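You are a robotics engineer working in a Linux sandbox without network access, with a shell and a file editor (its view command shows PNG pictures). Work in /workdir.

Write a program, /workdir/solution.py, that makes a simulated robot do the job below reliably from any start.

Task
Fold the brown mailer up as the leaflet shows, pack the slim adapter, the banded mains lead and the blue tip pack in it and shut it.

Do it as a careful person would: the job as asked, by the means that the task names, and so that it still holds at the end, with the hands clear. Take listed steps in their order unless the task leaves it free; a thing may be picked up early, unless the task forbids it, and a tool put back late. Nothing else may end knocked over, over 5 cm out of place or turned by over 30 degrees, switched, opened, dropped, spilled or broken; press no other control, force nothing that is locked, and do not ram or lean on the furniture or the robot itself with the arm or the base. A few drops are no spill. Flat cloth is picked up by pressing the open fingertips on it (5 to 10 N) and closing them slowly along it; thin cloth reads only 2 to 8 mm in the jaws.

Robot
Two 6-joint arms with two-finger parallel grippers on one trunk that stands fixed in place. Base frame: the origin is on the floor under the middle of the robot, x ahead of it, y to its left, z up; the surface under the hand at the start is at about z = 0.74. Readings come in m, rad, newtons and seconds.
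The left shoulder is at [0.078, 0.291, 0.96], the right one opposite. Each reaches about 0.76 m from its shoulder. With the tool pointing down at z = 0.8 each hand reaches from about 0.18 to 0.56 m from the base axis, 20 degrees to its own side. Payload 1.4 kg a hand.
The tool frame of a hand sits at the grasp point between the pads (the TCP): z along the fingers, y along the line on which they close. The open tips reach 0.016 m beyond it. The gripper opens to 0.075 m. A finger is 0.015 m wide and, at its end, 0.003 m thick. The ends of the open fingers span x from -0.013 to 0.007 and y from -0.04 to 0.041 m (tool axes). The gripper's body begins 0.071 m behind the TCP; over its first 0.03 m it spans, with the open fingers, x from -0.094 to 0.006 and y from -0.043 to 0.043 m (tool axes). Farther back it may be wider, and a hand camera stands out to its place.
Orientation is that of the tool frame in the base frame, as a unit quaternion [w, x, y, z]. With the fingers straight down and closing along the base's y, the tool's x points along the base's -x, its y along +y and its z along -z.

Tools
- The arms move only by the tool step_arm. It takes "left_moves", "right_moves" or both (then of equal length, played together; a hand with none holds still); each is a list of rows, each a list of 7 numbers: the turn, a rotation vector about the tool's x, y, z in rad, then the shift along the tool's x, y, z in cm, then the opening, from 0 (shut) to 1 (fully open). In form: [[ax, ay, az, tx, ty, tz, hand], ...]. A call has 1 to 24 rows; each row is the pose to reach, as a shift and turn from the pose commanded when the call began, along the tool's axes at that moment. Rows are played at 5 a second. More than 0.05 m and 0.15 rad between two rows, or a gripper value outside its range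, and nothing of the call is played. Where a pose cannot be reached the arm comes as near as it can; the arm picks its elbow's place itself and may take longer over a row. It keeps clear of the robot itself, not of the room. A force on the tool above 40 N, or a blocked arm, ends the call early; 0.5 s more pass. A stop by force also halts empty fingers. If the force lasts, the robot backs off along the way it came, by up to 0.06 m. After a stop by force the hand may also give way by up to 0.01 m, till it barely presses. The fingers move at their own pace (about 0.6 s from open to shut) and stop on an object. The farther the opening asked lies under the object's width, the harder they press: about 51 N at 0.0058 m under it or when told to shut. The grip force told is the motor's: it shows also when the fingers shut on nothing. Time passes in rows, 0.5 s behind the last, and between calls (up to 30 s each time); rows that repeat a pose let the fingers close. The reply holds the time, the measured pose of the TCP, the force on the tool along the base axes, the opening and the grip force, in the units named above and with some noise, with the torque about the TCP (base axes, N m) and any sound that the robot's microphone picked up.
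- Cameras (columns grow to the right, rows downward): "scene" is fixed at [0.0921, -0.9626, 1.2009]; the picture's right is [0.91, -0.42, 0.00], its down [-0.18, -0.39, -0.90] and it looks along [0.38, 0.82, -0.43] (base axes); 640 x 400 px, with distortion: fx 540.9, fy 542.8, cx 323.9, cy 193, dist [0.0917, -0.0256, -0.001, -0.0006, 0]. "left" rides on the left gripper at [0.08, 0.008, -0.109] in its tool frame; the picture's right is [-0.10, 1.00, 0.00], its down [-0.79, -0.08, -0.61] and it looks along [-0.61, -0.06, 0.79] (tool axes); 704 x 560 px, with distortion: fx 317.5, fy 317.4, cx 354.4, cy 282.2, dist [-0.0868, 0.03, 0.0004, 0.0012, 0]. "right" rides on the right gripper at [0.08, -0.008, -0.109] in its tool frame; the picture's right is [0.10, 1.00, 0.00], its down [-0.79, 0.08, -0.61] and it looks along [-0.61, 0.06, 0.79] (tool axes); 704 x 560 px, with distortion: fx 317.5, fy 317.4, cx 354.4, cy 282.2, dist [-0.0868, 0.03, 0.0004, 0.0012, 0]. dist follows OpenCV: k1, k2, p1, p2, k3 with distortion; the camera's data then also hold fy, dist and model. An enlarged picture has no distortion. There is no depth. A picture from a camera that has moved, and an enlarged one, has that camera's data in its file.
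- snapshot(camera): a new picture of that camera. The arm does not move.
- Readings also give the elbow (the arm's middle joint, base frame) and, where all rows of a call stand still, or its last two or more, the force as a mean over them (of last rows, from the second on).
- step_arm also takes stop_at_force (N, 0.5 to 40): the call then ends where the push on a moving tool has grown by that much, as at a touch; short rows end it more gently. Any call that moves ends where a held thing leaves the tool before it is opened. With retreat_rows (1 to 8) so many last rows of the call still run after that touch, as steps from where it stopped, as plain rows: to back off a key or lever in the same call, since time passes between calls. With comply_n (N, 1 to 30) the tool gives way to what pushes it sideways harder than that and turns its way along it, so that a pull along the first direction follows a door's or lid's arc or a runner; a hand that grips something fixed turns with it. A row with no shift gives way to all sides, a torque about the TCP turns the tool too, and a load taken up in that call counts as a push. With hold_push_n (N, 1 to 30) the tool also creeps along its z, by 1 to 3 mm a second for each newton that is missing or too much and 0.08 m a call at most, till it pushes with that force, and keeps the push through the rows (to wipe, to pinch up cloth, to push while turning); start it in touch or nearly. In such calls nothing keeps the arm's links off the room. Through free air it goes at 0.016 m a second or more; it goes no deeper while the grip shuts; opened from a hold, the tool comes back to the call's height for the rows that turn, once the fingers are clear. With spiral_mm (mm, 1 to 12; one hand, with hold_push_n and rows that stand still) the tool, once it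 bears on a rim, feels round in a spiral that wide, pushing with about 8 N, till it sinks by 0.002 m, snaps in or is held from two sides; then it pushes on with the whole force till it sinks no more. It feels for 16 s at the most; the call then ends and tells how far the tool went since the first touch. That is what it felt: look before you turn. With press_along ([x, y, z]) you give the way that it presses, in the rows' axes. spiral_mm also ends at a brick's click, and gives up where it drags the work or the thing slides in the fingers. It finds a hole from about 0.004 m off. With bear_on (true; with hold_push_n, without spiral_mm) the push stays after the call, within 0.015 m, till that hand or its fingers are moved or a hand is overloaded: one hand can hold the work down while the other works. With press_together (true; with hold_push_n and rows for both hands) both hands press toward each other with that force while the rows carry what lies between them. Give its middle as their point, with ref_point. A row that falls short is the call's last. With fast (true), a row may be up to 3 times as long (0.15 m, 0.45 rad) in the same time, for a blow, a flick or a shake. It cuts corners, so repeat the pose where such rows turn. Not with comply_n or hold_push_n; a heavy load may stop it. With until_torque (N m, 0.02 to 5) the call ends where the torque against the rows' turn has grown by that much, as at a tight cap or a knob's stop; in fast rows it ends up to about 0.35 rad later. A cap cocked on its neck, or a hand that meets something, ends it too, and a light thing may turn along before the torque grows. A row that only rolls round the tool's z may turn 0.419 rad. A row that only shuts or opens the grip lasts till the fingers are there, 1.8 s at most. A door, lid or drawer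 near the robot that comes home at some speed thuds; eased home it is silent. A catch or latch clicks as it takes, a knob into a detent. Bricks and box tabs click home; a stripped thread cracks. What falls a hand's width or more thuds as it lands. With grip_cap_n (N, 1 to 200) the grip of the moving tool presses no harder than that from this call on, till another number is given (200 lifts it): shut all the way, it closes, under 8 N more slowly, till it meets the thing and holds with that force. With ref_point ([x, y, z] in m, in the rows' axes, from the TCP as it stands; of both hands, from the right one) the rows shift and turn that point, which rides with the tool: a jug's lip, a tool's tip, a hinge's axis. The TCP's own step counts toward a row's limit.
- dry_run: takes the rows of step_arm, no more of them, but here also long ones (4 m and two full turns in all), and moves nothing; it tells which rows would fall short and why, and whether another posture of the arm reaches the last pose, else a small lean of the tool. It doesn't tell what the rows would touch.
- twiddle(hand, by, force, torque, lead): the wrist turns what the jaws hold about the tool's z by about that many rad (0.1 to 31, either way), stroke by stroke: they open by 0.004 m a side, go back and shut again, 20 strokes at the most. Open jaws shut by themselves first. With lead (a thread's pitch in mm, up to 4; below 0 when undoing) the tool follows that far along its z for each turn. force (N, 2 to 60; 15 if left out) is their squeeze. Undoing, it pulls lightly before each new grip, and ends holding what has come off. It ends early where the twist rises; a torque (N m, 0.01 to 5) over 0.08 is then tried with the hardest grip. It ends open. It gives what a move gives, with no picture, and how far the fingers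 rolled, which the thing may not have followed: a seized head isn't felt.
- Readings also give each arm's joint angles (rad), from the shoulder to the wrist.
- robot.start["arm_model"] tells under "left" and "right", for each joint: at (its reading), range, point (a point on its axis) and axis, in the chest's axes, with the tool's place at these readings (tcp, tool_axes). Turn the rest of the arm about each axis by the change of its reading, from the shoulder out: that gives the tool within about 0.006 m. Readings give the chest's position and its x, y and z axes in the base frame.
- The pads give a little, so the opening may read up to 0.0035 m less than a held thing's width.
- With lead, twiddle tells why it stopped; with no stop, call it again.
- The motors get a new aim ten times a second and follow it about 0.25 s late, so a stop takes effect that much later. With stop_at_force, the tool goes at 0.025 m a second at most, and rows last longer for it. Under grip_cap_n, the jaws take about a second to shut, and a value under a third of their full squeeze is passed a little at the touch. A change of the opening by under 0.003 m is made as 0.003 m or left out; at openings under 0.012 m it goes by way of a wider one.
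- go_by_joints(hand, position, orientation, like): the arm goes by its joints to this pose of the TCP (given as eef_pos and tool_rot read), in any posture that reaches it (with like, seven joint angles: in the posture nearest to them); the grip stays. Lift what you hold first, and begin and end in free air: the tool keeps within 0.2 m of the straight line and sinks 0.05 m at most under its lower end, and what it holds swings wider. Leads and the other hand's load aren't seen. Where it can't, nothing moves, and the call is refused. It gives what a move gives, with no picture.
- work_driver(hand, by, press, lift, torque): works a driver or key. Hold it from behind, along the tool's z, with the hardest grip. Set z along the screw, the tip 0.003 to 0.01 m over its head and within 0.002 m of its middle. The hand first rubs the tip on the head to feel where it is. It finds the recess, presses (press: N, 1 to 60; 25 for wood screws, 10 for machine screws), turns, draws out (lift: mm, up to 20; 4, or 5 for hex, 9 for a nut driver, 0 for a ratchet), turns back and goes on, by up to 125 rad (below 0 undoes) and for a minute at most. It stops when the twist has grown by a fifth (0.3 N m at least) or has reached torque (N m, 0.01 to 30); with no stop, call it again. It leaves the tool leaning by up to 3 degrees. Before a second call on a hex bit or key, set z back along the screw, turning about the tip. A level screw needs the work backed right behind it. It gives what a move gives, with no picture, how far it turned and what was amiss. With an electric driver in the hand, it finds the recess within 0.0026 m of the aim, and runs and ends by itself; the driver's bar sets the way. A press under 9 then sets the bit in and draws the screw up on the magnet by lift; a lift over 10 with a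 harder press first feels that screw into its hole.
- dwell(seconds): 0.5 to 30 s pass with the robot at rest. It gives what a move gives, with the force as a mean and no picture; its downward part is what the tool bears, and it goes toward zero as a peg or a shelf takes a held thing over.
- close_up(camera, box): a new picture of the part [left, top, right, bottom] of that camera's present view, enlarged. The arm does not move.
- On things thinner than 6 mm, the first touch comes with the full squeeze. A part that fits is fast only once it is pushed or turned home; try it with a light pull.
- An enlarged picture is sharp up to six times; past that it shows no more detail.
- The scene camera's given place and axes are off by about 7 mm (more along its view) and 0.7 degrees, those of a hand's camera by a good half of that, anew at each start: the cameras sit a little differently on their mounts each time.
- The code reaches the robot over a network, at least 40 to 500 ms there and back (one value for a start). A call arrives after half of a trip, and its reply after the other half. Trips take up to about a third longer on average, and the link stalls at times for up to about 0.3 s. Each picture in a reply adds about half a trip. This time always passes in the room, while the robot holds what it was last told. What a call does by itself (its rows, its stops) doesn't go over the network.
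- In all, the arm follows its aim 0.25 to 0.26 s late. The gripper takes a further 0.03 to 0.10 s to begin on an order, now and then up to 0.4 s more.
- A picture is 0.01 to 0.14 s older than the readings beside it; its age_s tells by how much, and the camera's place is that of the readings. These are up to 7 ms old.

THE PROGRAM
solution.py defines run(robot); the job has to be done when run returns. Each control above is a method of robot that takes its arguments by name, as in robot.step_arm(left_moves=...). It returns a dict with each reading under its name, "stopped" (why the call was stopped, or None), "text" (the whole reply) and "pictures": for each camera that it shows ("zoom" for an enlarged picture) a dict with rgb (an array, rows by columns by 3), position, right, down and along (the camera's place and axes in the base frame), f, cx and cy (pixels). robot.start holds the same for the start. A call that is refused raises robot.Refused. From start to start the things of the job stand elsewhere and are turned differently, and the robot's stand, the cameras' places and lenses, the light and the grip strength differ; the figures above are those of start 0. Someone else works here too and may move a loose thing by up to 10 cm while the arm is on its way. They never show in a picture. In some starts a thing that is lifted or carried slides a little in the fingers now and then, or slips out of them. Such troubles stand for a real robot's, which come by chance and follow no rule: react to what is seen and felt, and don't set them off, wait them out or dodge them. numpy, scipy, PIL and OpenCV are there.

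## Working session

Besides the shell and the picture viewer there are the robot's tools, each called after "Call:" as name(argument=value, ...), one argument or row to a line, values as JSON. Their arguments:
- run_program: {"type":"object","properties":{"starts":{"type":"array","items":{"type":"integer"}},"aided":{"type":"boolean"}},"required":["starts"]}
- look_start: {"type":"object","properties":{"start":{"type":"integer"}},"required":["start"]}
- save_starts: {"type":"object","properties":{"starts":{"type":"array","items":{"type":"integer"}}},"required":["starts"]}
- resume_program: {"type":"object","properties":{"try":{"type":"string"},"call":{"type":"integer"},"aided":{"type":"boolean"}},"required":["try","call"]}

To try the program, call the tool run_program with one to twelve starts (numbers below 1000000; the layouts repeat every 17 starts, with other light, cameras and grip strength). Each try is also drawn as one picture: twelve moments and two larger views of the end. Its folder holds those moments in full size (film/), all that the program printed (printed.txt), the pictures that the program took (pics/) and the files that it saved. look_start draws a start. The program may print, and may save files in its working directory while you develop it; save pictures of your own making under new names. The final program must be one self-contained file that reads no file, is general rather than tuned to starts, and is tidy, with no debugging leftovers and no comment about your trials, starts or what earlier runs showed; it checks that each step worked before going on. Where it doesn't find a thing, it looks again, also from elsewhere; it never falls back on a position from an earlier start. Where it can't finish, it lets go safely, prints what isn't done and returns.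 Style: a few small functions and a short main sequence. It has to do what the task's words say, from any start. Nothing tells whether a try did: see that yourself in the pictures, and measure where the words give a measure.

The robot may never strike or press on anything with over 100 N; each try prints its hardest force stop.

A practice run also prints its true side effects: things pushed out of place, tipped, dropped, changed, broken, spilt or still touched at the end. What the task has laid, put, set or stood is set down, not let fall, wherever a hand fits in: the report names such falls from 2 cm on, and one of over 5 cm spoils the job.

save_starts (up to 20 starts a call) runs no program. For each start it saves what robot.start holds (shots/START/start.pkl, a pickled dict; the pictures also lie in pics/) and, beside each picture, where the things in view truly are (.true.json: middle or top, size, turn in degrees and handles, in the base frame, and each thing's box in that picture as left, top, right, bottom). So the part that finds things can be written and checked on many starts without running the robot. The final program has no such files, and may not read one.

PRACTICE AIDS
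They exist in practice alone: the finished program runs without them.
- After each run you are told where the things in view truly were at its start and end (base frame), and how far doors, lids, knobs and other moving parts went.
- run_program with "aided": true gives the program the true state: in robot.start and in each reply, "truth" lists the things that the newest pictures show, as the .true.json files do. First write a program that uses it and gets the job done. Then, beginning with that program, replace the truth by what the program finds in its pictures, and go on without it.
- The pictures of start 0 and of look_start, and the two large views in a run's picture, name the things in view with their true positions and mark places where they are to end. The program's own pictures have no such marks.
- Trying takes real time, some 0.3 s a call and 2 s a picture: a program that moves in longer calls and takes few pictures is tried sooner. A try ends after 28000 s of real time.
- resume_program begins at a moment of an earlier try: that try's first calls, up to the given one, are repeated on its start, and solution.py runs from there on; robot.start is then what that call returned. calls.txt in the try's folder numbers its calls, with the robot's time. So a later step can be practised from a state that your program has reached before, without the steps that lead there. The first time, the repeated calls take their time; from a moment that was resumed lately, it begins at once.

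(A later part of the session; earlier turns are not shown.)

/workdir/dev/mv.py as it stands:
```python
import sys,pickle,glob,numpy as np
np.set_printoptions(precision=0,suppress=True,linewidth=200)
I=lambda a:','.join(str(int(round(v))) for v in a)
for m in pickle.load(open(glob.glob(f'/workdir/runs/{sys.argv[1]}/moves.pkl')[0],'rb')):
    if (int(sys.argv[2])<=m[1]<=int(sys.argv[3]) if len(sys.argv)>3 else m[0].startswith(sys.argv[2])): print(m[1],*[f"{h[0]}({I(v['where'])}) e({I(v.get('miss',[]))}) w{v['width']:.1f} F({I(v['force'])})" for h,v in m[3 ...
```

```bash
cd /workdir; python3 dev/mv.py 086_start7 242 326
```

```text
242 l(120,9,109) e(1,-1,-1) w40.5 F(-4,2,-1) r(99,93,82) e(2,-9,-5) w40.8 F(-6,-2,0)
243 r(99,102,37) e(-1,-1,-3) w40.8 F(-6,-3,0)
244 r(97,102,39) e(-2,0,-1) w2.0 F(-7,-2,0)
245 r(97,102,38) e(-2,0,-1) w2.0 F(-2,0,4)
246 r(97,58,56) e(-1,-5,0) w2.0 F(1,0,11)
247 l(94,46,86) e(-6,5,-3) w40.5 F(-5,2,0)
248 l(100,63,54) e(0,-2,-1) w40.5 F(-7,3,1)
249 l(102,64,55) e(3,0,0) w2.0 F(-8,5,0)
250 l(101,65,54) e(2,1,-1) w2.0 F(-4,1,7) r(99,59,57) e(0,-5,2) w2.0 F(3,2,5)
251 r(97,63,63) e(-2,-1,7) w37.0 F(1,1,6)
252 r(154,-5,123) e(3,5,2) w37.0 F(-2,1,-2)
253 l(100,23,46) e(2,-2,6) w2.0 F(-2,1,10)
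254 l(105,23,43) e(5,-3,4) w2.0 F(-7,0,21)
255 r(173,-49,202) e(1,3,2) w75.0 F(-3,-1,-1)
257 r(79,-108,47) e(9,-8,-3) w0.0 F(1,-2,2)
258 r(72,-56,54) e(1,7,4) w0.0 F(-4,-2,0)
259 r(106,-86,124) e(-4,4,4) w0.0 F(0,1,-2)
260 r(172,-44,200) e(-1,2,0) w75.0 F(-4,0,-1)
262 l(108,27,40) e(8,-5,0) w2.0 F(-3,0,22) r(262,-7,43) e(4,5,-8) w0.0 F(-3,2,1)
263 r(247,-12,6) e(-2,0,-1) w0.0 F(0,-1,1)
264 l(108,28,40) e(7,-4,1) w2.0 F(-4,0,22) r(225,-12,11) e(-3,0,3) w0.0 F(3,-4,-2)
265 l(108,28,40) e(7,-4,1) w2.0 F(-4,1,22) r(214,-12,46) e(-3,0,5) w0.0 F(2,-3,-3)
266 l(106,29,41) e(6,-3,2) w2.0 F(-3,2,21) r(189,-13,80) e(-1,-1,3) w0.0 F(2,-2,-2)
267 l(106,29,41) e(5,-3,2) w2.0 F(-3,1,20) r(155,-12,101) e(-1,0,3) w0.0 F(4,-3,-1)
268 l(105,28,41) e(4,-4,2) w2.0 F(-5,3,21) r(123,-12,113) e(-3,0,4) w0.0 F(3,-2,-1)
269 r(139,-5,88) e(-3,-1,5) w74.7 F(-3,0,3)
270 l(105,28,41) e(4,-4,1) w2.0 F(-4,2,22) r(117,-24,84) e(-3,-4,3) w74.7 F(3,-2,-2)
271 l(104,28,41) e(3,-4,2) w2.0 F(-4,3,21) r(100,-23,85) e(-3,-4,4) w74.7 F(3,-2,-2)
272 l(104,28,41) e(3,-4,2) w2.0 F(-4,3,20) r(84,-24,87) e(-4,-4,5) w74.7 F(1,-4,1)
273 l(104,28,41) e(3,-4,2) w2.2 F(-3,1,20) r(85,-22,82) e(-5,-6,6) w50.0 F(-1,-2,1)
274 l(104,29,41) e(3,-3,2) w2.5 F(-2,1,20) r(88,-22,76) e(-7,-8,5) w30.5 F(-1,-2,3)
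275 l(104,29,41) e(3,-3,2) w2.5 F(-3,0,20) r(89,-22,75) e(-8,-9,8) w20.3 F(-2,-3,9)
276 l(105,29,41) e(4,-3,1) w2.5 F(-3,3,22) r(91,-23,70) e(-6,-10,12) w18.0 F(-4,-9,14)
277 l(112,30,40) e(11,-2,0) w2.2 F(-3,2,22) r(86,-11,67) e(-11,2,21) w17.7 F(-6,-7,25)
278 l(112,30,40) e(11,-2,0) w2.2 F(-4,2,23) r(85,-10,61) e(-11,2,35) w18.7 F(-12,-7,31)
279 l(114,29,39) e(13,-3,-1) w2.2 F(-3,1,22) r(87,-10,60) e(-13,2,40) w16.5 F(-14,-6,32)
280 r(87,-10,60) e(-13,2,40) w16.5 F(-14,-7,36)
281 r(88,-9,58) e(-16,3,39) w17.5 F(-12,-5,33)
282 r(88,-8,58) e(-18,4,39) w18.2 F(-10,-1,31)
283 r(91,2,62) e(-9,14,40) w15.5 F(-6,0,19)
284 r(89,4,47) e(-11,16,25) w37.5 F(0,1,5)
285 r(85,6,37) e(-15,11,12) w37.5 F(-2,1,3)
286 r(91,6,36) e(-9,11,11) w15.0 F(-3,-1,4)
287 r(94,5,34) e(-6,10,9) w8.8 F(-4,2,12)
288 l(111,36,45) e(10,4,6) w2.2 F(-1,-1,4)
289 l(102,35,46) e(1,3,6) w37.2 F(1,-1,0)
290 l(152,-9,127) e(2,3,2) w37.2 F(0,0,-3)
291 l(195,-29,201) e(-1,2,1) w75.0 F(-4,1,-2)
293 l(262,-9,46) e(4,3,-5) w0.0 F(-3,-2,1) r(102,-2,33) e(-4,9,8) w8.0 F(-1,1,18)
294 l(248,-13,6) e(-1,0,-1) w0.0 F(0,1,2)
295 l(227,-13,10) e(-1,-1,2) w0.0 F(2,3,-3) r(102,-1,33) e(-4,9,8) w8.0 F(0,-1,18)
296 l(215,-11,46) e(-2,1,4) w0.0 F(2,4,-2) r(102,-1,33) e(-4,9,8) w8.0 F(-3,-1,18)
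297 l(191,-11,75) e(2,1,-2) w0.0 F(3,4,-3) r(102,-1,33) e(-5,9,8) w8.3 F(-3,-2,20)
298 l(153,-8,104) e(-2,4,5) w0.0 F(3,3,-1) r(102,-1,33) e(-5,9,8) w8.0 F(-2,-1,17)
299 l(122,-11,112) e(-4,1,3) w0.0 F(2,1,0) r(100,-2,33) e(-6,8,8) w8.0 F(-2,-1,17)
300 l(137,-7,90) e(-5,-2,7) w74.7 F(-3,1,4)
301 l(117,-10,90) e(-3,9,9) w75.0 F(3,4,0) r(100,-1,33) e(-7,9,8) w8.3 F(-2,-2,18)
302 l(98,-16,92) e(-5,4,10) w75.0 F(-2,2,5) r(99,-1,33) e(-7,9,8) w8.3 F(-2,-3,18)
303 l(81,-19,92) e(-7,1,10) w75.0 F(-2,3,4) r(99,-1,33) e(-8,9,8) w8.3 F(0,-1,18)
304 l(82,-14,88) e(-8,2,12) w49.5 F(0,1,0) r(99,-1,33) e(-8,9,8) w8.3 F(-1,0,18)
305 l(88,-12,75) e(-6,3,5) w29.7 F(-1,0,1) r(99,-1,33) e(-8,9,8) w8.3 F(0,-1,16)
306 l(92,-12,68) e(-5,2,1) w18.5 F(1,1,3) r(98,-1,34) e(-8,9,9) w8.3 F(-1,0,16)
307 l(103,-21,46) e(6,-9,-12) w15.8 F(1,1,4) r(100,-1,33) e(-7,9,8) w8.3 F(-2,-1,17)
308 l(110,-34,26) e(13,-22,-19) w15.8 F(-2,3,1) r(101,-1,33) e(-5,9,8) w8.3 F(-1,-2,20)
309 l(101,-27,14) e(5,-15,-12) w18.7 F(-3,3,2) r(101,-1,33) e(-5,9,8) w8.3 F(-1,-1,19)
310 l(106,-21,14) e(6,-9,-6) w0.0 F(-3,4,2) r(102,-1,33) e(-4,9,8) w8.3 F(-1,1,19)
311 r(102,2,35) e(-5,12,10) w8.3 F(-5,-2,6)
312 r(102,-1,29) e(-5,9,4) w37.2 F(-1,-1,2)
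313 r(97,-11,102) e(-2,2,2) w37.5 F(0,0,-3)
314 r(174,-69,204) e(3,3,4) w75.0 F(-1,0,-2)
315 l(107,-24,10) e(7,-12,-10) w0.0 F(-1,2,3)
316 l(107,-24,8) e(4,-12,-11) w0.0 F(-3,3,3)
317 l(107,-24,8) e(0,-12,-11) w0.0 F(-3,2,3)
318 l(106,-11,22) e(6,0,0) w0.0 F(2,-2,-2)
319 l(102,-9,22) e(2,3,0) w38.0 F(2,-1,-1)
320 l(102,-9,22) e(2,3,0) w38.0 F(2,-2,-1)
321 l(102,-9,22) e(2,3,0) w38.0 F(2,-2,0)
322 l(96,-4,103) e(-4,8,3) w38.0 F(0,-1,-2)
323 l(191,-30,202) e(3,5,2) w75.0 F(1,0,-2)
324 l(191,-32,203) e(3,3,3) w75.0 F(1,0,-3) r(173,-70,206) e(3,2,6) w75.0 F(0,0,-2)
```

```bash
cd /workdir; for r in runs/0[3-7]*_start0; do n=$(grep -c "" $r/printed.txt); m=$(grep -o "F[0-9]\+\b\|front wall.: *[0-9.]*" $r/printed.txt | tr '\n' ' ' | cut -c1-120); echo "$r $n $m"; done | cut -c1-170
```

```text
runs/030_start0 0 
runs/031_start0 39 F25 F45 F70 F90 F120 F140 F168 
runs/032_start0 13 
runs/033_start0 8 
runs/034_start0 18 
runs/035_start0 27 F20 F45 F70 F90 F120 F140 F168 
runs/036_start0 14 
runs/037_start0 47 
runs/038_start0 24 
runs/039_start0 25 
runs/040_start0 29 
runs/041_start0 30 
runs/042_start0 23 F20 F45 F70 F90 F120 F140 F168 
runs/043_start0 13 F22 F35 F50 F70 F90 F120 F140 F168 
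runs/044_start0 20 
runs/045_start0 26 F135 F150 F168 
runs/046_start0 29 
runs/047_start0 28 
runs/048_start0 22 
runs/049_start0 30 
runs/050_start0 17 
runs/051_start0 12 
runs/052_start0 31 
runs/053_start0 29 
runs/054_start0 31 
runs/055_start0 38 
runs/056_start0 52 
runs/057_start0 32 
runs/058_start0 23 
runs/059_start0 5 
runs/060_start0 17 
runs/061_start0 18 
runs/062_start0 27 
runs/063_start0 14 
runs/064_start0 29 
runs/065_start0 17 
runs/066_start0 23 
runs/067_start0 19 
runs/068_start0 31 
runs/069_start0 31 
runs/070_start0 33 
runs/071_start0 32 
runs/072_start0 47 
runs/073_start0 20 
runs/074_start0 22 
runs/075_start0 12 
runs/076_start0 13 
```

```bash
cd /workdir; for r in 044 045; do awk '/^def main/,0' runs/${r}_start0/solution.py | cut -c1-260; cut -c1-200 runs/${r}_start0/printed.txt; done;  cut -c1-200 runs/046_start0/printed.txt | head -30
```

```text
def main(A):
    h=R_; g=L_
    P=lambda u,z,gg=1,b=22:at(h,40,-64-u,z,aim(0,22,b),37.5*gg)
    A.move({h:P(78,60),g:at(g,45,16,70,aim(-90,25,0))},grip={g:0},grip_cap_n=200,hold=0,**FAST)
    press(A,g,35,10,aim(-90,25,0),22); hold=A.force[g][:3].copy()
    A.move({h:[P(76,30),P(73,6)]},step=.012); rp(A,'down',(h,37.5),g)
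    A.move({h:P(63,6)},force={h:fH(h,0,2,0)},step=.008); rp(A,'in',(h,37.5))
    ft=2
    for k in range(14):
        th=ang(A); w=where(A,h,37.5); u,z=-64-w[1],w[2]-1.5
        d=np.radians(12); a=np.radians(th+12); fr=2.5 if th<45 else 1 if th<60 else 0
        f=fH(h,0,ft*np.sin(a)+fr*np.cos(a),ft*np.cos(a)-fr*np.sin(a))
        A.move({h:P(u*np.cos(d)-z*np.sin(d),1.5+u*np.sin(d)+z*np.cos(d))},force={h:f,g:hold-.7*f*[1,1,0]},step=.012,hold=2); rp(A,f'ft{ft}',(h,37.5),g); print('     ',ang(A),B[:3,:3].T@A.r[h+'_contact_force'])
        if ang(A)<th+9: ft+=1
        if ang(A)<th-5 or ang(A)>110: break
    look(A,'F')
   B [0.385, 0.0, 0.742] -89.4
70 148s down r(39.4,-136.3,4.8) P(-1,1,-3) l(37.0,8.2,-0.1) P(-1,0,-23) :: box -0,0,1 y-89 t0 | F 11 | LBear 12 | Lin 16
71 150s in r(39.5,-125.4,5.4) P(-1,3,-3) :: box -0,0,1 y-89 t0
72 151s ft2 r(39.7,-120.6,18.2) P(1,1,3) l(37.5,5.5,-1.1) P(-1,-2,-23) :: box -0,0,1 y-89 t0 | F 22
      21.7 [ 0.4621 -3.9047 -3.9   ]
73 153s ft2 r(39.8,-117.0,26.1) P(2,2,3) l(37.3,5.6,-1.0) P(-1,-2,-23) :: box -0,0,1 y-89 t0 | F 29
      28.9 [-0.9378 -3.8911 -5.1   ]
74 154s ft3 r(40.4,-112.0,33.8) P(1,3,2) l(37.6,4.9,-1.2) P(-1,-2,-23) :: box -0,0,1 y-89 t0 | F 36
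      36.0 [-0.8339 -3.4921 -5.4   ]
75 156s ft4 r(40.7,-105.4,41.7) P(1,4,2) l(38.0,4.4,-1.0) P(-1,-3,-24) :: box -0,0,1 y-89 t0 | F 45
      44.6 [-0.6582 -5.9939 -4.9   ]
76 158s ft5 r(40.8,-94.5,49.8) P(1,4,3) l(38.2,3.9,-1.1) P(-1,-4,-24) :: box -0,0,1 y-89 t0 | F 56
      56.2 [-0.2514 -5.2978 -2.8   ]
77 159s ft5 r(40.1,-76.6,57.5) P(-0,4,-0) l(38.2,4.2,-1.0) P(-1,-3,-24) :: box -0,0,1 y-89 t0 | F 75 | RBear 10
      75.0 [ 2.6271 -7.5259  0.4   ]
78 161s ft5 r(40.0,-57.9,59.9) P(-1,5,-2) l(38.2,4.2,-1.0) P(-1,-3,-24) :: box -0,0,1 y-89 t0 | F 94
      94.2 [ 2.7319 -7.0269  0.    ]
79 163s ft5 r(40.0,-42.2,56.2) P(-0,4,-2) l(38.0,4.3,-1.0) P(-1,-3,-24) :: box -0,0,1 y-89 t0 | F 111
      110.6 [ 2.431  -7.1239  1.7   ]
   look F box -0,0,1 y-89 t0 | F 111 | LBear 12 | RBear 10 | Lin 16
def main(A):
    h=R_; g=L_
    hold=sweep(A,h,(40,-64),(0,-1),aim(0,22,22),37.5,120,4,g,name='F')
    P=lambda t,r,b=15:at(h,48,-64-r*np.cos(np.radians(t)),1.5+r*np.sin(np.radians(t)),aim(0,22,b))
    A.move({h:P(135,50)},grip={h:0},step=.012); rp(A,'F135',h)
    A.move({h:P(150,50)},force={h:fH(h,0,2,-5),g:hold},step=.012); rp(A,'F150',h)
    A.move({h:P(168,50)},force={h:[0,0,-7]},step=.01); rp(A,'F168',h)
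    A.move({h:[P(t,52) for t in(150,120,90,70)]},force={h:Z3}); A.move({h:P(75,90)}); rp(A,'off',h); look(A,'F')
    if ang(A)<70: return
    o=aim(0,25,0); P=lambda x,y,z,g=1:at(h,x,y,z,o,-37.5*g)
    unpress(A,g); A.move({g:at(g,50,40,40,aim(-90,25,0))},hold=0); press(A,g,50,40,aim(-90,25,0),20)
    A.move({h:[P(135,-82,95),P(135,-80,32)]},grip={h:1},**FAST); rp(A,'ear',(h,-37.5))
    for x,y in [(135,-58),(127,-40),(103,-27),(72,-27)]:
        A.move({h:P(x,y,32)},step=.012); rp(A,'ear',(h,-37.5))
    look(A,'ear')
    A.move({h:P(66,-45,32,.3)},grip={h:.3},hold=2); rp(A,'ear',h)
    A.move({h:P(66,-61,32,0)},grip={h:0},hold=3); rp(A,'pinch',h); print(A.r['right_gripper_width'])
    A.move({h:P(66,-30,32,1)},grip={h:1},hold=2); A.move({h:P(66,-30,95,1)}); rp(A,'off',h); look(A,'ear')
   B [0.385, 0.0, 0.741] -89.4
    72 F ft4 a22 r58 [1. 2. 4.] box -0,0,1 y-89 t0 | F 26 | LBear 12 | Lin 16
    73 F ft4 a36 r58 [1. 3. 3.] box -0,0,1 y-89 t0 | F 38
    74 F ft4 a47 r58 [1. 4. 2.] box -0,0,1 y-89 t0 | F 47
    75 F ft4 a58 r55 [-1.  6. -2.] box -0,0,1 y-89 t0 | F 58
    76 F ft4 a75 r53 [-1.  5. -2.] box -0,0,1 y-89 t0 | F 73 | RBear 10
    77 F ft4 a87 r50 [-0.  5. -2.] box -0,0,1 y-89 t0 | F 84
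    78 F ft4 a100 r49 [-0.  5. -3.] box -0,0,1 y-89 t0 | F 98
    79 F ft4 a116 r49 [-2.  6. -5.] box -0,0,1 y-89 t0 | F 114
    80 F ft4 a121 r50 [-1.  5. -5.] box -0,0,1 y-89 t0 | F 119
81 164s F135 r(41.4,-13.4,48.3) P(-1,4,-8) :: box 0,1,1 y-89 t0 | F 137 | RFear -5 | LFear -5
82 166s F150 r(40.8,-7.1,39.9) P(-3,5,-13) :: box 0,1,1 y-89 t0 | F 146 | RFear -22 | LFear -22
83 167s F168 r(39.5,-2.7,27.9) P(-4,5,-18) :: box 0,1,1 y-89 t0 | F 156 | RFear -58 | LFear -58
85 171s off r(47.3,-86.7,87.9) P(2,-3,5) :: box 0,1,1 y-89 t0 | F 85 | RFear -34 | LFear -34
   look F box 0,1,1 y-89 t0 | F 85 | RFear -34 | LFear -34 | LBear 13 | Lin 16
93 182s ear r(136.2,-81.3,29.7) P(-0,0,-1) :: box 0,1,1 y-89 t0 | RFear -37 | F 82 | Rin 13
94 184s ear r(133.5,-56.6,31.8) P(1,-1,2) :: box 0,1,1 y-89 t0
95 186s ear r(126.5,-40.4,30.1) P(1,-1,3) :: box 0,1,1 y-89 t0
96 187s ear r(102.3,-26.9,30.9) P(1,-0,1) :: box 0,1,1 y-89 t0
97 189s ear r(70.9,-26.4,30.7) P(-0,0,-0) :: box 0,1,1 y-89 t0
   look ear box 0,1,1 y-89 t0 | RFear -37 | F 82 | LBear 13 | LFear -34 | Rin 13 | Lin 16
99 191s ear r(66.8,-58.2,30.2) P(1,-0,1) :: box 0,1,1 y-89 t0 | RFear -34 | F 85
100 193s pinch r(66.3,-61.5,31.2) P(-0,0,0) :: box 0,1,1 y-89 t0 | F 90
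0.0021
102 196s off r(65.5,-66.6,93.5) P(2,-1,4) :: box 0,1,1 y-89 t0 | F 85
   look ear box 0,1,1 y-89 t0 | LBear 13 | RFear -34 | F 85 | LFear -34 | Lin 16
   B [0.386, 0.0, 0.741] -88.9
93 183s ear r(140.7,-113.6,19.8) P(-0,0,0) :: box 0,0,1 y-89 t0 | RFear -34 | LBear 13 | F 85 | Rin 13 | LFear -34 | Lin 16
94 184s ear(140, -85) r(141.0,-86.7,19.2) P(1,-1,3) :: box 0,0,1 y-89 t0 | RFear -13
95 186s ear(142, -62) r(143.3,-65.2,19.0) P(1,-1,2) :: box 0,0,1 y-89 t0 | RFear 3 | F 92
96 187s ear(132, -38) r(140.9,-50.5,14.5) P(-2,3,-4) :: box 0,0,2 y-89 t0 | RFear 22 | Rout -2 | F 99
97 189s ear(106, -24) r(137.7,-44.9,8.2) P(-7,4,-8) :: box 1,3,4 y-88 t1 | Lout 2 | Rout -5 | Rtop 3 | F 105
98 190s ear(85, -26) r(137.0,-44.1,8.6) P(-10,4,-11) :: box 1,3,4 y-88 t1 | F 107
99 192s ear(68, -36) r(134.0,-44.1,12.4) P(-13,3,-13) :: box 1,3,4 y-88 t1
   look ear box 1,3,4 y-88 t1 | RFear 22 | Lout 2 | LBear 13 | Rout -5 | Rtop 3 | F 106 | Rin 13 | LFear -34 | Lin 16
101 194s ear r(78.1,-82.9,16.9) P(-1,1,2) :: box 0,3,3 y-88 t1 | F 103 | Rout -4
102 197s pinch r(71.0,-74.0,19.8) P(-0,1,2) :: box 0,3,1 y-88 t0 | RFear 4 | F 94 | Rout -0 | Rtop 1
0.0
104 200s off r(58.0,-62.1,101.1) P(2,-1,3) :: box 0,5,1 y-87 t0 | F 86
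   look ear box 0,5,1 y-87 t0 | LBear 13 | F 85 | RFear 4 | LFear -34 | Lin 16
112 215s ear l(140.6,-114.5,19.6) P(-0,1,-2) :: box 0,5,1 y-87 t0 | RBear 10
113 217s ear(140, -85) l(139.5,-88.3,19.3) P(1,-1,4) :: box 0,5,1 y-87 t0 | LFear -17
114 218s ear(142, -62) l(141.6,-66.2,19.6) P(1,-0,3) :: box 0,5,1 y-87 t0 | LFear 3 | F 90
115 219s ear(132, -38) l(138.7,-50.2,17.1) P(-1,2,-4) :: box 0,5,2 y-87 t0 | LFear 21 | Lout -1 | F 98
116 221s ear(106, -24) l(133.2,-47.5,9.7) P(-5,3,-7) :: box 0,7,3 y-88 t1 | Lout -4 | Ltop 3 | F 104
117 223s ear(85, -26) l(133.7,-48.1,9.7) P(-9,4,-12) :: box 0,7,4 y-88 t1 | F 106
118 224s ear(68, -36) l(131.1,-49.2,12.3) P(-11,3,-13) :: box 0,7,3 y-88 t1 | RFear 2
   look ear box 0,7,3 y-88 t1 | LFear 21 | Lout -4 | RBear 10 | Ltop 3 | F 105 | RFear 2 | Lin 16 | Rin 13
   NOTE 120 ['stopped in row 2 (left hand): the force on the tool passed its limit at 40 N (the readings are from after the stop); the commanded pose is now the measured one']
STOPPED stopped in row 2 (left hand): the force on the tool passed its limit at 40 N (the readings are from after the stop); the commanded pose is now the measured one
120 226s ear l(122.9,-79.7,7.7) P(-0,0,0) :: box 3,14,1 y-90 t0 | LFear 7 | Lout 0 | F 99 | Ltop 1
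121 229s pinch l(64.3,-72.4,23.9) P(-0,1,-0) :: box 16,32,1 y-91 t0 | LFear 4 | F 86
0.0361
123 232s off l(63.3,-70.6,98.3) P(0,1,2) :: box 16,33,2 y-91 t0
   look ear box 16,33,2 y-91 t0 | F 86 | LFear 4 | RFear 2 | RBear 10 | Rin 13
```

```bash
cd /workdir; grep -l "click" runs/0[4-7]*/printed.txt; for r in 056 057; do awk '/^def main/,0' runs/${r}_start0/solution.py | cut -c1-260; cut -c1-170 runs/${r}_start0/printed.txt; done
```

```text
runs/061_start0/printed.txt
runs/063_start0/printed.txt
runs/066_start0/printed.txt
def main(A):
    QUIET[0]=1
    unpress(A,L_,100)
    fear(A,R_,L_); sync(A)
    fear(A,L_,R_); sync(A)
    A.move({L_:at(L_,60,0,110,aim(-45,25,0)),R_:at(R_,100,0,110,aim(-90,25,10))},hold=0,**FAST)
    A.move({L_:at(L_,30,98,100,aim(-90,20,10)),R_:at(R_,168,92,100,aim(-90,40,15))},hold=0,**FAST)
    bear(A,R_,L_); sync(A)
    A.move({R_:at(R_,125,98,100,aim(-90,20,10)),L_:at(L_,100,92,100,aim(-90,40,15))},hold=0,**FAST)
    A.move({R_:at(R_,30,98,100,aim(-90,20,10))},hold=0,**FAST)
    bear(A,L_,R_); sync(A)
    A.move({R_:at(R_,60,98,100,aim(-90,20,10))},hold=0,**FAST)
    raiseB(A,L_,R_); sync(A); QUIET[0]=0
    roll(A,R_,L_)
   B [0.386, 0.0, 0.741] -88.9
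   look ear box -0,-1,2 y-89 t0 | RFear 144 | F 81 | LFear -34 | Rin 13 | Lin 16 | LBear 13
102 196s pinch r(59.5,-59.8,25.5) P(1,-1,3) :: box -0,-1,2 y-89 t0 | RFear 162 | F 84 | RBear 10
0.0205
104 200s let r(118.7,-67.0,13.5) P(2,-2,7) :: box -0,-1,2 y-89 t0 | RFear 91 | F 81
107 205s off r(133.5,-60.9,93.7) P(1,-2,4) :: box -0,-1,2 y-89 t0 | RFear 89
   look ear box -0,-1,2 y-89 t0 | RFear 89 | F 81 | LFear -34 | Rin 13 | RBear 10 | LBear 13
   B [0.385, 0.0, 0.742] -88.9
   look ear box 0,0,2 y-89 t0 | LFear 142 | F 80 | RFear 89 | Lin 16 | RBear 10 | Rin 13
122 228s pinch l(59.7,-61.8,27.7) P(0,-0,1) :: box 0,0,2 y-89 t0 | LFear 164 | F 82
0.0205
124 232s let l(122.3,-75.0,11.6) P(1,0,5) :: box 0,0,2 y-89 t0 | LFear 91 | F 74
127 237s off l(130.9,-62.3,96.1) P(1,-1,3) :: box 0,0,2 y-89 t0
   look ear box 0,0,2 y-89 t0 | LFear 90 | F 74 | RFear 89 | Lin 16 | LBear 13 | RBear 10
   B [0.385, 0.0, 0.742] -88.9
147 271s off r(124.9,92.6,84.3) P(2,-1,2) :: box 0,0,1 y-89 t0 | RBear 92
   B [0.385, 0.0, 0.741] -88.9
166 303s off l(125.4,91.6,86.2) P(1,-0,2) :: box 0,0,1 y-89 t0 | LBear 92
   B [0.385, 0.0, 0.741] -88.9
0.0021 51.1
0.0021 46.9
181 333s hold l(98.0,22.6,40.9) P(0,2,-16) :: box 2,-5,2 y-88 t0 | LBear 90 | B 88 | RBear 90
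   look B box 2,-4,2 y-88 t0 | LBear 90 | LFear 90 | RFear 89 | B 88 | Lin 16 | RBear 90
   B [0.38, -0.002, 0.742] -88.1
184 338s down r(250.1,-11.6,6.7) P(-2,1,-1) l(102.5,27.0,38.3) P(-0,2,-21) :: box 0,1,2 y-88 t0
185 340s in r(227.1,-11.7,8.3) P(-1,0,0) :: box 0,0,2 y-88 t0 | Rin 18 | Rtop 2 | Rout 1
186 341s flap r(216.1,-10.9,44.2) P(-1,0,1) :: box 0,0,2 y-88 t0 | Rin 23 | Rtop 5 | Rout 12
187 343s flap r(188.5,-12.2,77.4) P(-2,0,1) :: box -1,0,2 y-89 t0 | Rin 29 | Rtop 9 | Rout 28
188 345s flap r(153.8,-11.3,100.3) P(-2,1,-1) :: box -1,-1,2 y-89 t0 | LBear 91 | Rout 51
189 347s flap r(124.1,-12.2,110.2) P(-2,1,-1) :: box -2,-2,2 y-90 t0 | Rin 27 | Rtop 8 | Rout 68
190 349s open r(119.2,-13.1,115.3) P(1,-0,2) :: box -2,-2,2 y-90 t0 | Rin 25 | Rout 72
191 350s fork140 r(136.2,-13.4,51.1) P(-2,1,-1) r(99.5,-29.0,114.6) P(-2,1,-1) :: box -2,-2,2 y-90 t0 | Rtop 6 | Rout 81
192 352s fork122 r(116.2,-15.6,51.4) P(-1,0,-1) r(79.5,-31.0,115.0) P(-1,0,-1) :: box -2,-3,2 y-91 t0 | LBear 92 | Rout 90
193 354s fork107 r(101.5,-14.5,51.9) P(-3,1,-2) r(65.2,-30.4,115.6) P(-3,1,-2) :: box -3,-4,2 y-91 t0 | Rtop 10 | Rin 30 | RFear 91
   look fork box -3,-4,2 y-91 t0 | LBear 93 | Rtop 10 | Rin 30 | RFear 91 | Rout 90 | LFear 90 | RBear 90
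195 356s lam45 r(100.1,-18.8,49.0) P(-2,1,-3) r(48.1,-31.2,101.6) P(-2,1,-3) :: box -5,-7,1 y-93 t0 | Rtop 22 | LBear 95 | Rin 41
0.075 0.1
196 358s lam30 r(101.7,-22.0,45.1) P(-1,1,-4) r(40.7,-28.5,81.4) P(-1,1,-4) :: box -5,-7,2 y-93 t0 | Rtop 31 | Rin 54 | RFear 93 | Rwing 2
0.0723 1.0
197 361s lam15 r(99.2,-20.8,44.6) P(-0,1,-3) r(35.8,-25.0,62.6) P(-0,1,-3) :: box -5,-7,1 y-93 t0 | Rin 70 | Rtop 34 | F 76
0.0654 0.8
198 362s lam4 r(98.6,-19.1,39.8) P(0,0,-1) r(38.9,-20.7,45.5) P(0,0,-1) :: box -5,-7,2 y-93 t0 | Rin 88 | Rtop 32
0.0602 0.2
199 364s lam2 r(98.3,-19.1,38.8) P(-2,4,-8) r(51.9,-19.8,41.8) P(-2,4,-8) :: box -5,-7,1 y-93 t0 | Rin 102 | Rtop 29
0.0469 3.6
200 365s lam0 r(98.0,-16.5,37.6) P(-1,5,-11) r(68.0,-16.2,39.1) P(-1,5,-11) :: box -5,-6,1 y-93 t0 | Rin 114 | Rtop 27 | RFear 90 | B 90
0.0347 38.5
   look lam box -5,-6,1 y-93 t0 | Rin 113 | Rtop 28 | LBear 94 | Rout 90 | RFear 90 | RBear 90 | LFear 90 | B 90
202 369s shut r(87.6,-8.5,39.9) P(0,3,-6) :: box -3,-2,1 y-91 t0 | Rtop 32 | LBear 92 | Rwing 0
0.0302 25.7
203 371s open r(85.4,-5.2,40.3) P(1,2,-5) :: box -3,-2,1 y-91 t0 | Rin 110 | Rtop 30
   look rolled box -3,-2,1 y-91 t0 | Rin 110 | Rtop 30 | LBear 92 | Rout 89 | RFear 89 | RBear 90 | LFear 90
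def main(A):
    h=R_; o=aim(0,25,15)
    A.move({h:[at(h,90,-100,110,o),at(h,70,-100,50,o)]},grip={h:0},hold=0,**FAST)
    A.move({h:at(h,70,-64,50,o)},force={h:fH(h,0,1.5,0)},step=.01); rp(A,'F',h); look(A,'F')
    A.move({h:[at(h,70,-100,50,o),at(h,110,-90,120,o)]},force={h:Z3},hold=0); look(A,'F')
    QUIET[0]=0
    roll(A,R_,L_)
   B [0.381, -0.002, 0.742] -88.1
184 339s F r(70.8,-58.8,49.9) P(-0,1,-0) :: box 2,3,2 y-86 t0 | LBear 88 | RFear 89 | LFear 90 | F 92 | B 88 | RBear 90 | Lin 16
   look F box 2,3,2 y-86 t0 | LBear 88 | RFear 89 | LFear 90 | F 92 | B 88 | RBear 90 | Lin 16
   look F box 2,3,2 y-86 t0 | LBear 88 | LFear 90 | B 88 | RFear 89 | Lin 16 | F 86
189 350s down r(251.5,-11.0,5.5) P(-2,1,-1) l(102.2,26.4,38.7) P(-0,2,-22) :: box 2,4,2 y-86 t0 | Rin 13
190 352s in r(228.0,-11.2,7.7) P(-2,1,-0) :: box 2,3,2 y-86 t0 | Rin 18 | Rtop 2 | Rout 2
191 353s flap r(215.3,-10.9,42.2) P(-1,0,1) :: box 2,3,2 y-86 t0 | Rin 23 | Rtop 5 | Rout 12
192 355s flap r(187.1,-12.0,79.1) P(-1,0,1) :: box 1,2,2 y-87 t0 | Rin 28 | Rtop 8 | Rout 31
193 357s flap r(153.1,-10.6,100.4) P(-1,0,-0) :: box 1,1,2 y-88 t0 | LBear 89 | Rout 53
194 359s flap r(123.6,-10.1,110.5) P(-1,0,-1) :: box 0,1,2 y-88 t0 | Rin 26 | Rout 70
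195 361s open r(120.2,-12.3,115.0) P(0,-1,1) :: box 0,0,2 y-88 t0 | Rtop 6 | Rin 24 | Rout 74
196 362s fork140 r(135.5,-12.7,51.8) P(-0,0,-0) r(98.4,-28.0,115.1) P(-0,0,-0) :: box 0,0,2 y-88 t0 | Rout 83
197 364s fork122 r(116.5,-15.5,51.7) P(-1,1,0) r(79.5,-30.6,115.2) P(-1,1,0) :: box -1,-1,2 y-89 t0 | LBear 91 | Rout 90
198 366s fork107 r(102.1,-15.2,53.0) P(-3,1,-1) r(65.6,-30.8,116.6) P(-3,1,-1) :: box -2,-4,2 y-91 t0 | LBear 92 | Rtop 10 | Rin 30
   look fork box -2,-4,2 y-91 t0 | LBear 93 | Rtop 10 | Rin 30 | LFear 90 | RFear 90 | Rout 90 | RBear 90
200 368s lam45 r(99.8,-19.4,47.4) P(-1,1,-3) r(47.8,-31.6,100.1) P(-1,1,-3) :: box -5,-7,1 y-93 t0 | Rtop 24 | LBear 95 | Rin 40
0.075 0.1
201 370s lam30 r(101.3,-21.6,44.2) P(0,0,-2) r(40.3,-28.2,80.3) P(0,0,-2) :: box -5,-7,1 y-93 t0 | Rtop 36 | Rin 50 | Rwing 1
0.072 0.5
202 372s lam15 r(99.2,-20.8,44.8) P(-1,1,-4) r(35.9,-25.1,63.0) P(-1,1,-4) :: box -5,-7,1 y-93 t0 | Rin 53 | Rtop 50
0.066 0.5
203 374s lam4 r(99.0,-18.7,39.0) P(-0,0,-1) r(39.3,-20.3,44.4) P(-0,0,-1) :: box -5,-7,2 y-93 t0 | Rin 56 | Rtop 65
0.0592 1.1
204 376s lam2 r(98.9,-17.5,34.7) P(-1,2,-5) r(52.5,-18.2,37.3) P(-1,2,-5) :: box -5,-8,1 y-93 t0 | Rin 59 | Rtop 75
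0.0463 0.7
205 378s lam0 r(101.5,-13.8,27.1) P(-0,2,-4) r(71.6,-13.8,27.5) P(-0,2,-4) :: box -5,-7,2 y-93 t0 | Rin 64 | Rout 89 | Rtop 92 | B 90
0.03 1.2
   look lam box -5,-7,2 y-93 t0 | Rin 64 | Rout 89 | LBear 95 | Rtop 92 | RFear 90 | RBear 90 | LFear 90 | B 90
207 381s shut r(95.9,-9.7,29.9) P(0,0,0) :: box -4,-5,2 y-92 t0 | Rin 109 | Rtop 71
0.0094 27.2
208 383s open r(95.3,-8.8,30.0) P(1,-0,0) :: box -4,-5,2 y-92 t0 | Rin 92 | LBear 94 | Rtop 69
   look rolled box -4,-5,2 y-92 t0 | Rout 89 | Rin 92 | LBear 94 | Rtop 69 | RFear 89 | RBear 90 | LFear 90 | B 91
```

```bash
cd /workdir; python3 dev/mv.py 086_start13 310 378
```

```text
310 r(77,-105,44) e(7,-4,-6) w0.0 F(0,0,2)
311 r(73,-58,51) e(2,6,1) w0.0 F(-4,-3,1)
312 r(107,-87,124) e(-3,3,4) w0.0 F(-1,0,-3)
313 r(178,-33,200) e(1,2,0) w74.7 F(-4,-2,-1)
315 l(108,33,46) e(5,3,6) w2.0 F(-9,2,24) r(261,-9,48) e(3,3,-2) w0.0 F(-4,2,2)
316 r(247,-13,8) e(-2,-1,1) w0.0 F(0,-1,2)
317 l(108,34,46) e(5,3,6) w2.0 F(-6,1,21) r(226,-12,12) e(-2,0,4) w0.0 F(3,-2,-2)
318 l(108,34,46) e(4,3,6) w2.0 F(-5,2,21) r(215,-11,47) e(-3,1,5) w0.0 F(3,-2,-3)
319 l(108,34,46) e(4,3,7) w2.0 F(-7,2,22) r(188,-12,81) e(-1,0,4) w0.0 F(3,-3,-2)
320 l(107,34,47) e(3,3,7) w2.0 F(-5,3,20) r(154,-11,102) e(-1,1,3) w0.0 F(4,-2,-1)
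321 l(107,34,46) e(4,3,7) w2.0 F(-6,2,21) r(124,-12,114) e(-2,0,4) w0.0 F(4,-2,-2)
322 r(141,-4,85) e(-1,0,2) w75.0 F(-3,0,2)
323 l(106,33,46) e(3,3,6) w2.0 F(-4,2,21) r(117,-21,82) e(-3,-2,1) w75.0 F(4,-1,-3)
324 l(106,34,47) e(2,3,8) w2.0 F(-4,3,21) r(101,-24,83) e(-2,-4,2) w75.0 F(-3,-4,3)
325 l(105,34,47) e(2,3,8) w2.0 F(-6,2,21) r(83,-25,87) e(-5,-6,5) w75.0 F(-2,-4,3)
326 l(106,34,47) e(2,4,7) w2.1 F(-4,1,19) r(84,-24,83) e(-7,-7,7) w50.6 F(-2,-2,1)
327 l(106,35,47) e(3,4,7) w2.3 F(-2,1,18) r(86,-24,77) e(-9,-10,6) w30.6 F(-2,-2,3)
328 l(106,35,47) e(3,4,7) w2.3 F(-4,3,19) r(88,-24,75) e(-10,-11,8) w19.6 F(-3,-5,9)
329 l(110,36,47) e(7,6,7) w2.2 F(-3,2,20) r(88,-17,71) e(-9,-5,13) w17.3 F(-4,-9,18)
330 l(113,41,51) e() w2.1 F(-3,0,5) r(85,-10,74) e() w16.5 F(-1,-1,6)
331 l(112,36,44) e(9,6,5) w2.2 F(-6,5,21) r(85,-12,66) e(-11,0,21) w16.3 F(-5,-6,26)
332 l(112,37,45) e(9,7,6) w2.2 F(-6,4,20) r(83,-8,62) e(-13,4,35) w19.9 F(-10,-9,29)
333 l(113,37,44) e(9,7,5) w2.2 F(-6,4,21) r(85,-8,61) e(-15,4,41) w17.5 F(-10,-8,31)
334 r(85,-8,60) e(-15,4,40) w17.7 F(-9,-7,33)
335 r(85,-8,60) e(-18,4,41) w17.9 F(-8,-6,33)
336 r(86,-7,60) e(-21,5,41) w18.2 F(-7,-4,31)
337 r(86,-4,65) e(-14,7,43) w17.4 F(-7,-2,23)
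338 r(80,1,49) e(-20,13,27) w37.4 F(-1,1,6)
339 r(78,4,42) e(-22,9,17) w37.7 F(-6,-2,9)
340 r(84,7,41) e(-16,12,16) w24.6 F(-4,-4,10)
341 r(87,5,39) e(-13,10,14) w18.6 F(-4,-3,18)
342 l(111,40,49) e(7,10,10) w2.2 F(-1,2,10)
343 l(101,25,37) e(-3,-5,-3) w37.2 F(-1,1,3)
344 l(153,-11,122) e(2,1,-3) w37.2 F(-3,0,-1)
345 l(191,-34,197) e(0,2,-3) w75.0 F(-4,0,-2)
348 l(262,-6,44) e(5,5,-6) w0.0 F(-2,-3,1) r(104,3,36) e(-7,8,11) w8.1 F(0,1,21)
349 l(248,-13,6) e(-1,-1,-1) w0.0 F(0,0,2)
350 l(225,-12,11) e(-3,0,3) w0.0 F(2,3,-2) r(103,3,36) e(-8,8,11) w8.1 F(-4,-2,23)
351 l(215,-9,45) e(-2,3,3) w0.0 F(2,4,-3) r(103,4,36) e(-8,9,11) w8.1 F(-2,0,23)
352 l(189,-11,80) e(0,1,3) w0.0 F(2,5,-2) r(103,4,36) e(-8,8,11) w8.2 F(-3,-3,22)
353 l(154,-12,101) e(-2,0,3) w0.0 F(2,4,-2) r(102,4,36) e(-9,8,11) w8.1 F(-3,-2,22)
354 l(125,-13,112) e(-1,-1,3) w0.0 F(3,3,-1) r(102,4,36) e(-9,9,11) w8.1 F(-2,-1,22)
355 l(139,-6,87) e(-3,-1,3) w74.9 F(-3,-1,3)
356 l(117,-22,82) e(-3,-2,1) w74.9 F(2,3,-2) r(101,4,36) e(-10,9,11) w8.1 F(-3,-2,22)
357 l(99,-22,84) e(-4,-3,2) w74.9 F(1,4,-1) r(101,4,36) e(-10,9,11) w8.1 F(-2,-5,22)
358 l(86,-23,84) e(-2,-3,3) w75.0 F(-1,6,3) r(101,4,36) e(-11,9,11) w8.1 F(-3,-6,24)
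359 l(89,-19,78) e(-1,-2,2) w50.8 F(-2,4,0) r(101,4,36) e(-10,9,11) w8.2 F(-2,-2,23)
360 l(95,-17,70) e(0,-3,-1) w28.9 F(-1,3,3) r(100,4,36) e(-11,9,11) w8.3 F(-1,-1,22)
361 l(98,-18,68) e() w19.0 F(-1,0,1) r(101,7,40) e() w8.5 F(0,0,5)
362 l(97,-18,64) e(-1,-5,-3) w19.0 F(-4,2,9) r(102,3,35) e(-10,7,10) w8.5 F(2,-1,25)
363 l(96,-19,57) e() w17.2 F(0,1,2) r(102,7,40) e() w8.5 F(-1,1,4)
364 l(98,-18,54) e(0,-6,-5) w17.4 F(-3,0,10) r(102,3,34) e(-9,7,9) w8.5 F(0,0,22)
365 l(95,-19,41) e(-1,-7,-5) w17.3 F(-2,1,6) r(103,3,35) e(-8,8,10) w8.5 F(0,2,24)
366 l(95,-18,25) e(0,-6,-2) w17.2 F(-2,2,6) r(104,3,35) e(-7,8,10) w8.5 F(0,1,24)
367 l(100,-18,21) e(0,-6,1) w8.2 F(-5,2,9) r(105,3,34) e(-6,8,9) w8.5 F(0,2,24)
368 r(103,7,38) e(-8,12,13) w8.5 F(1,2,15)
369 r(108,-6,21) e(-3,-1,-4) w37.4 F(0,1,2)
370 r(94,-13,97) e(-5,0,-3) w37.4 F(1,0,-2)
371 r(183,-53,197) e(1,1,-3) w75.0 F(-1,0,-2)
372 l(99,-18,21) e(-1,-6,1) w8.6 F(-4,2,13)
373 l(93,-15,20) e(-11,-3,1) w9.6 F(-3,5,11)
374 l(79,-12,20) e(-27,0,1) w11.8 F(-1,5,12)
375 l(101,-12,22) e(0,0,0) w8.8 F(4,-2,-1)
376 l(97,-10,23) e(-3,2,1) w37.8 F(2,-2,-1)
377 l(97,-10,23) e(-3,2,1) w37.8 F(3,-4,-1)
378 l(97,-10,23) e(-3,2,1) w37.8 F(2,-2,-2)
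```

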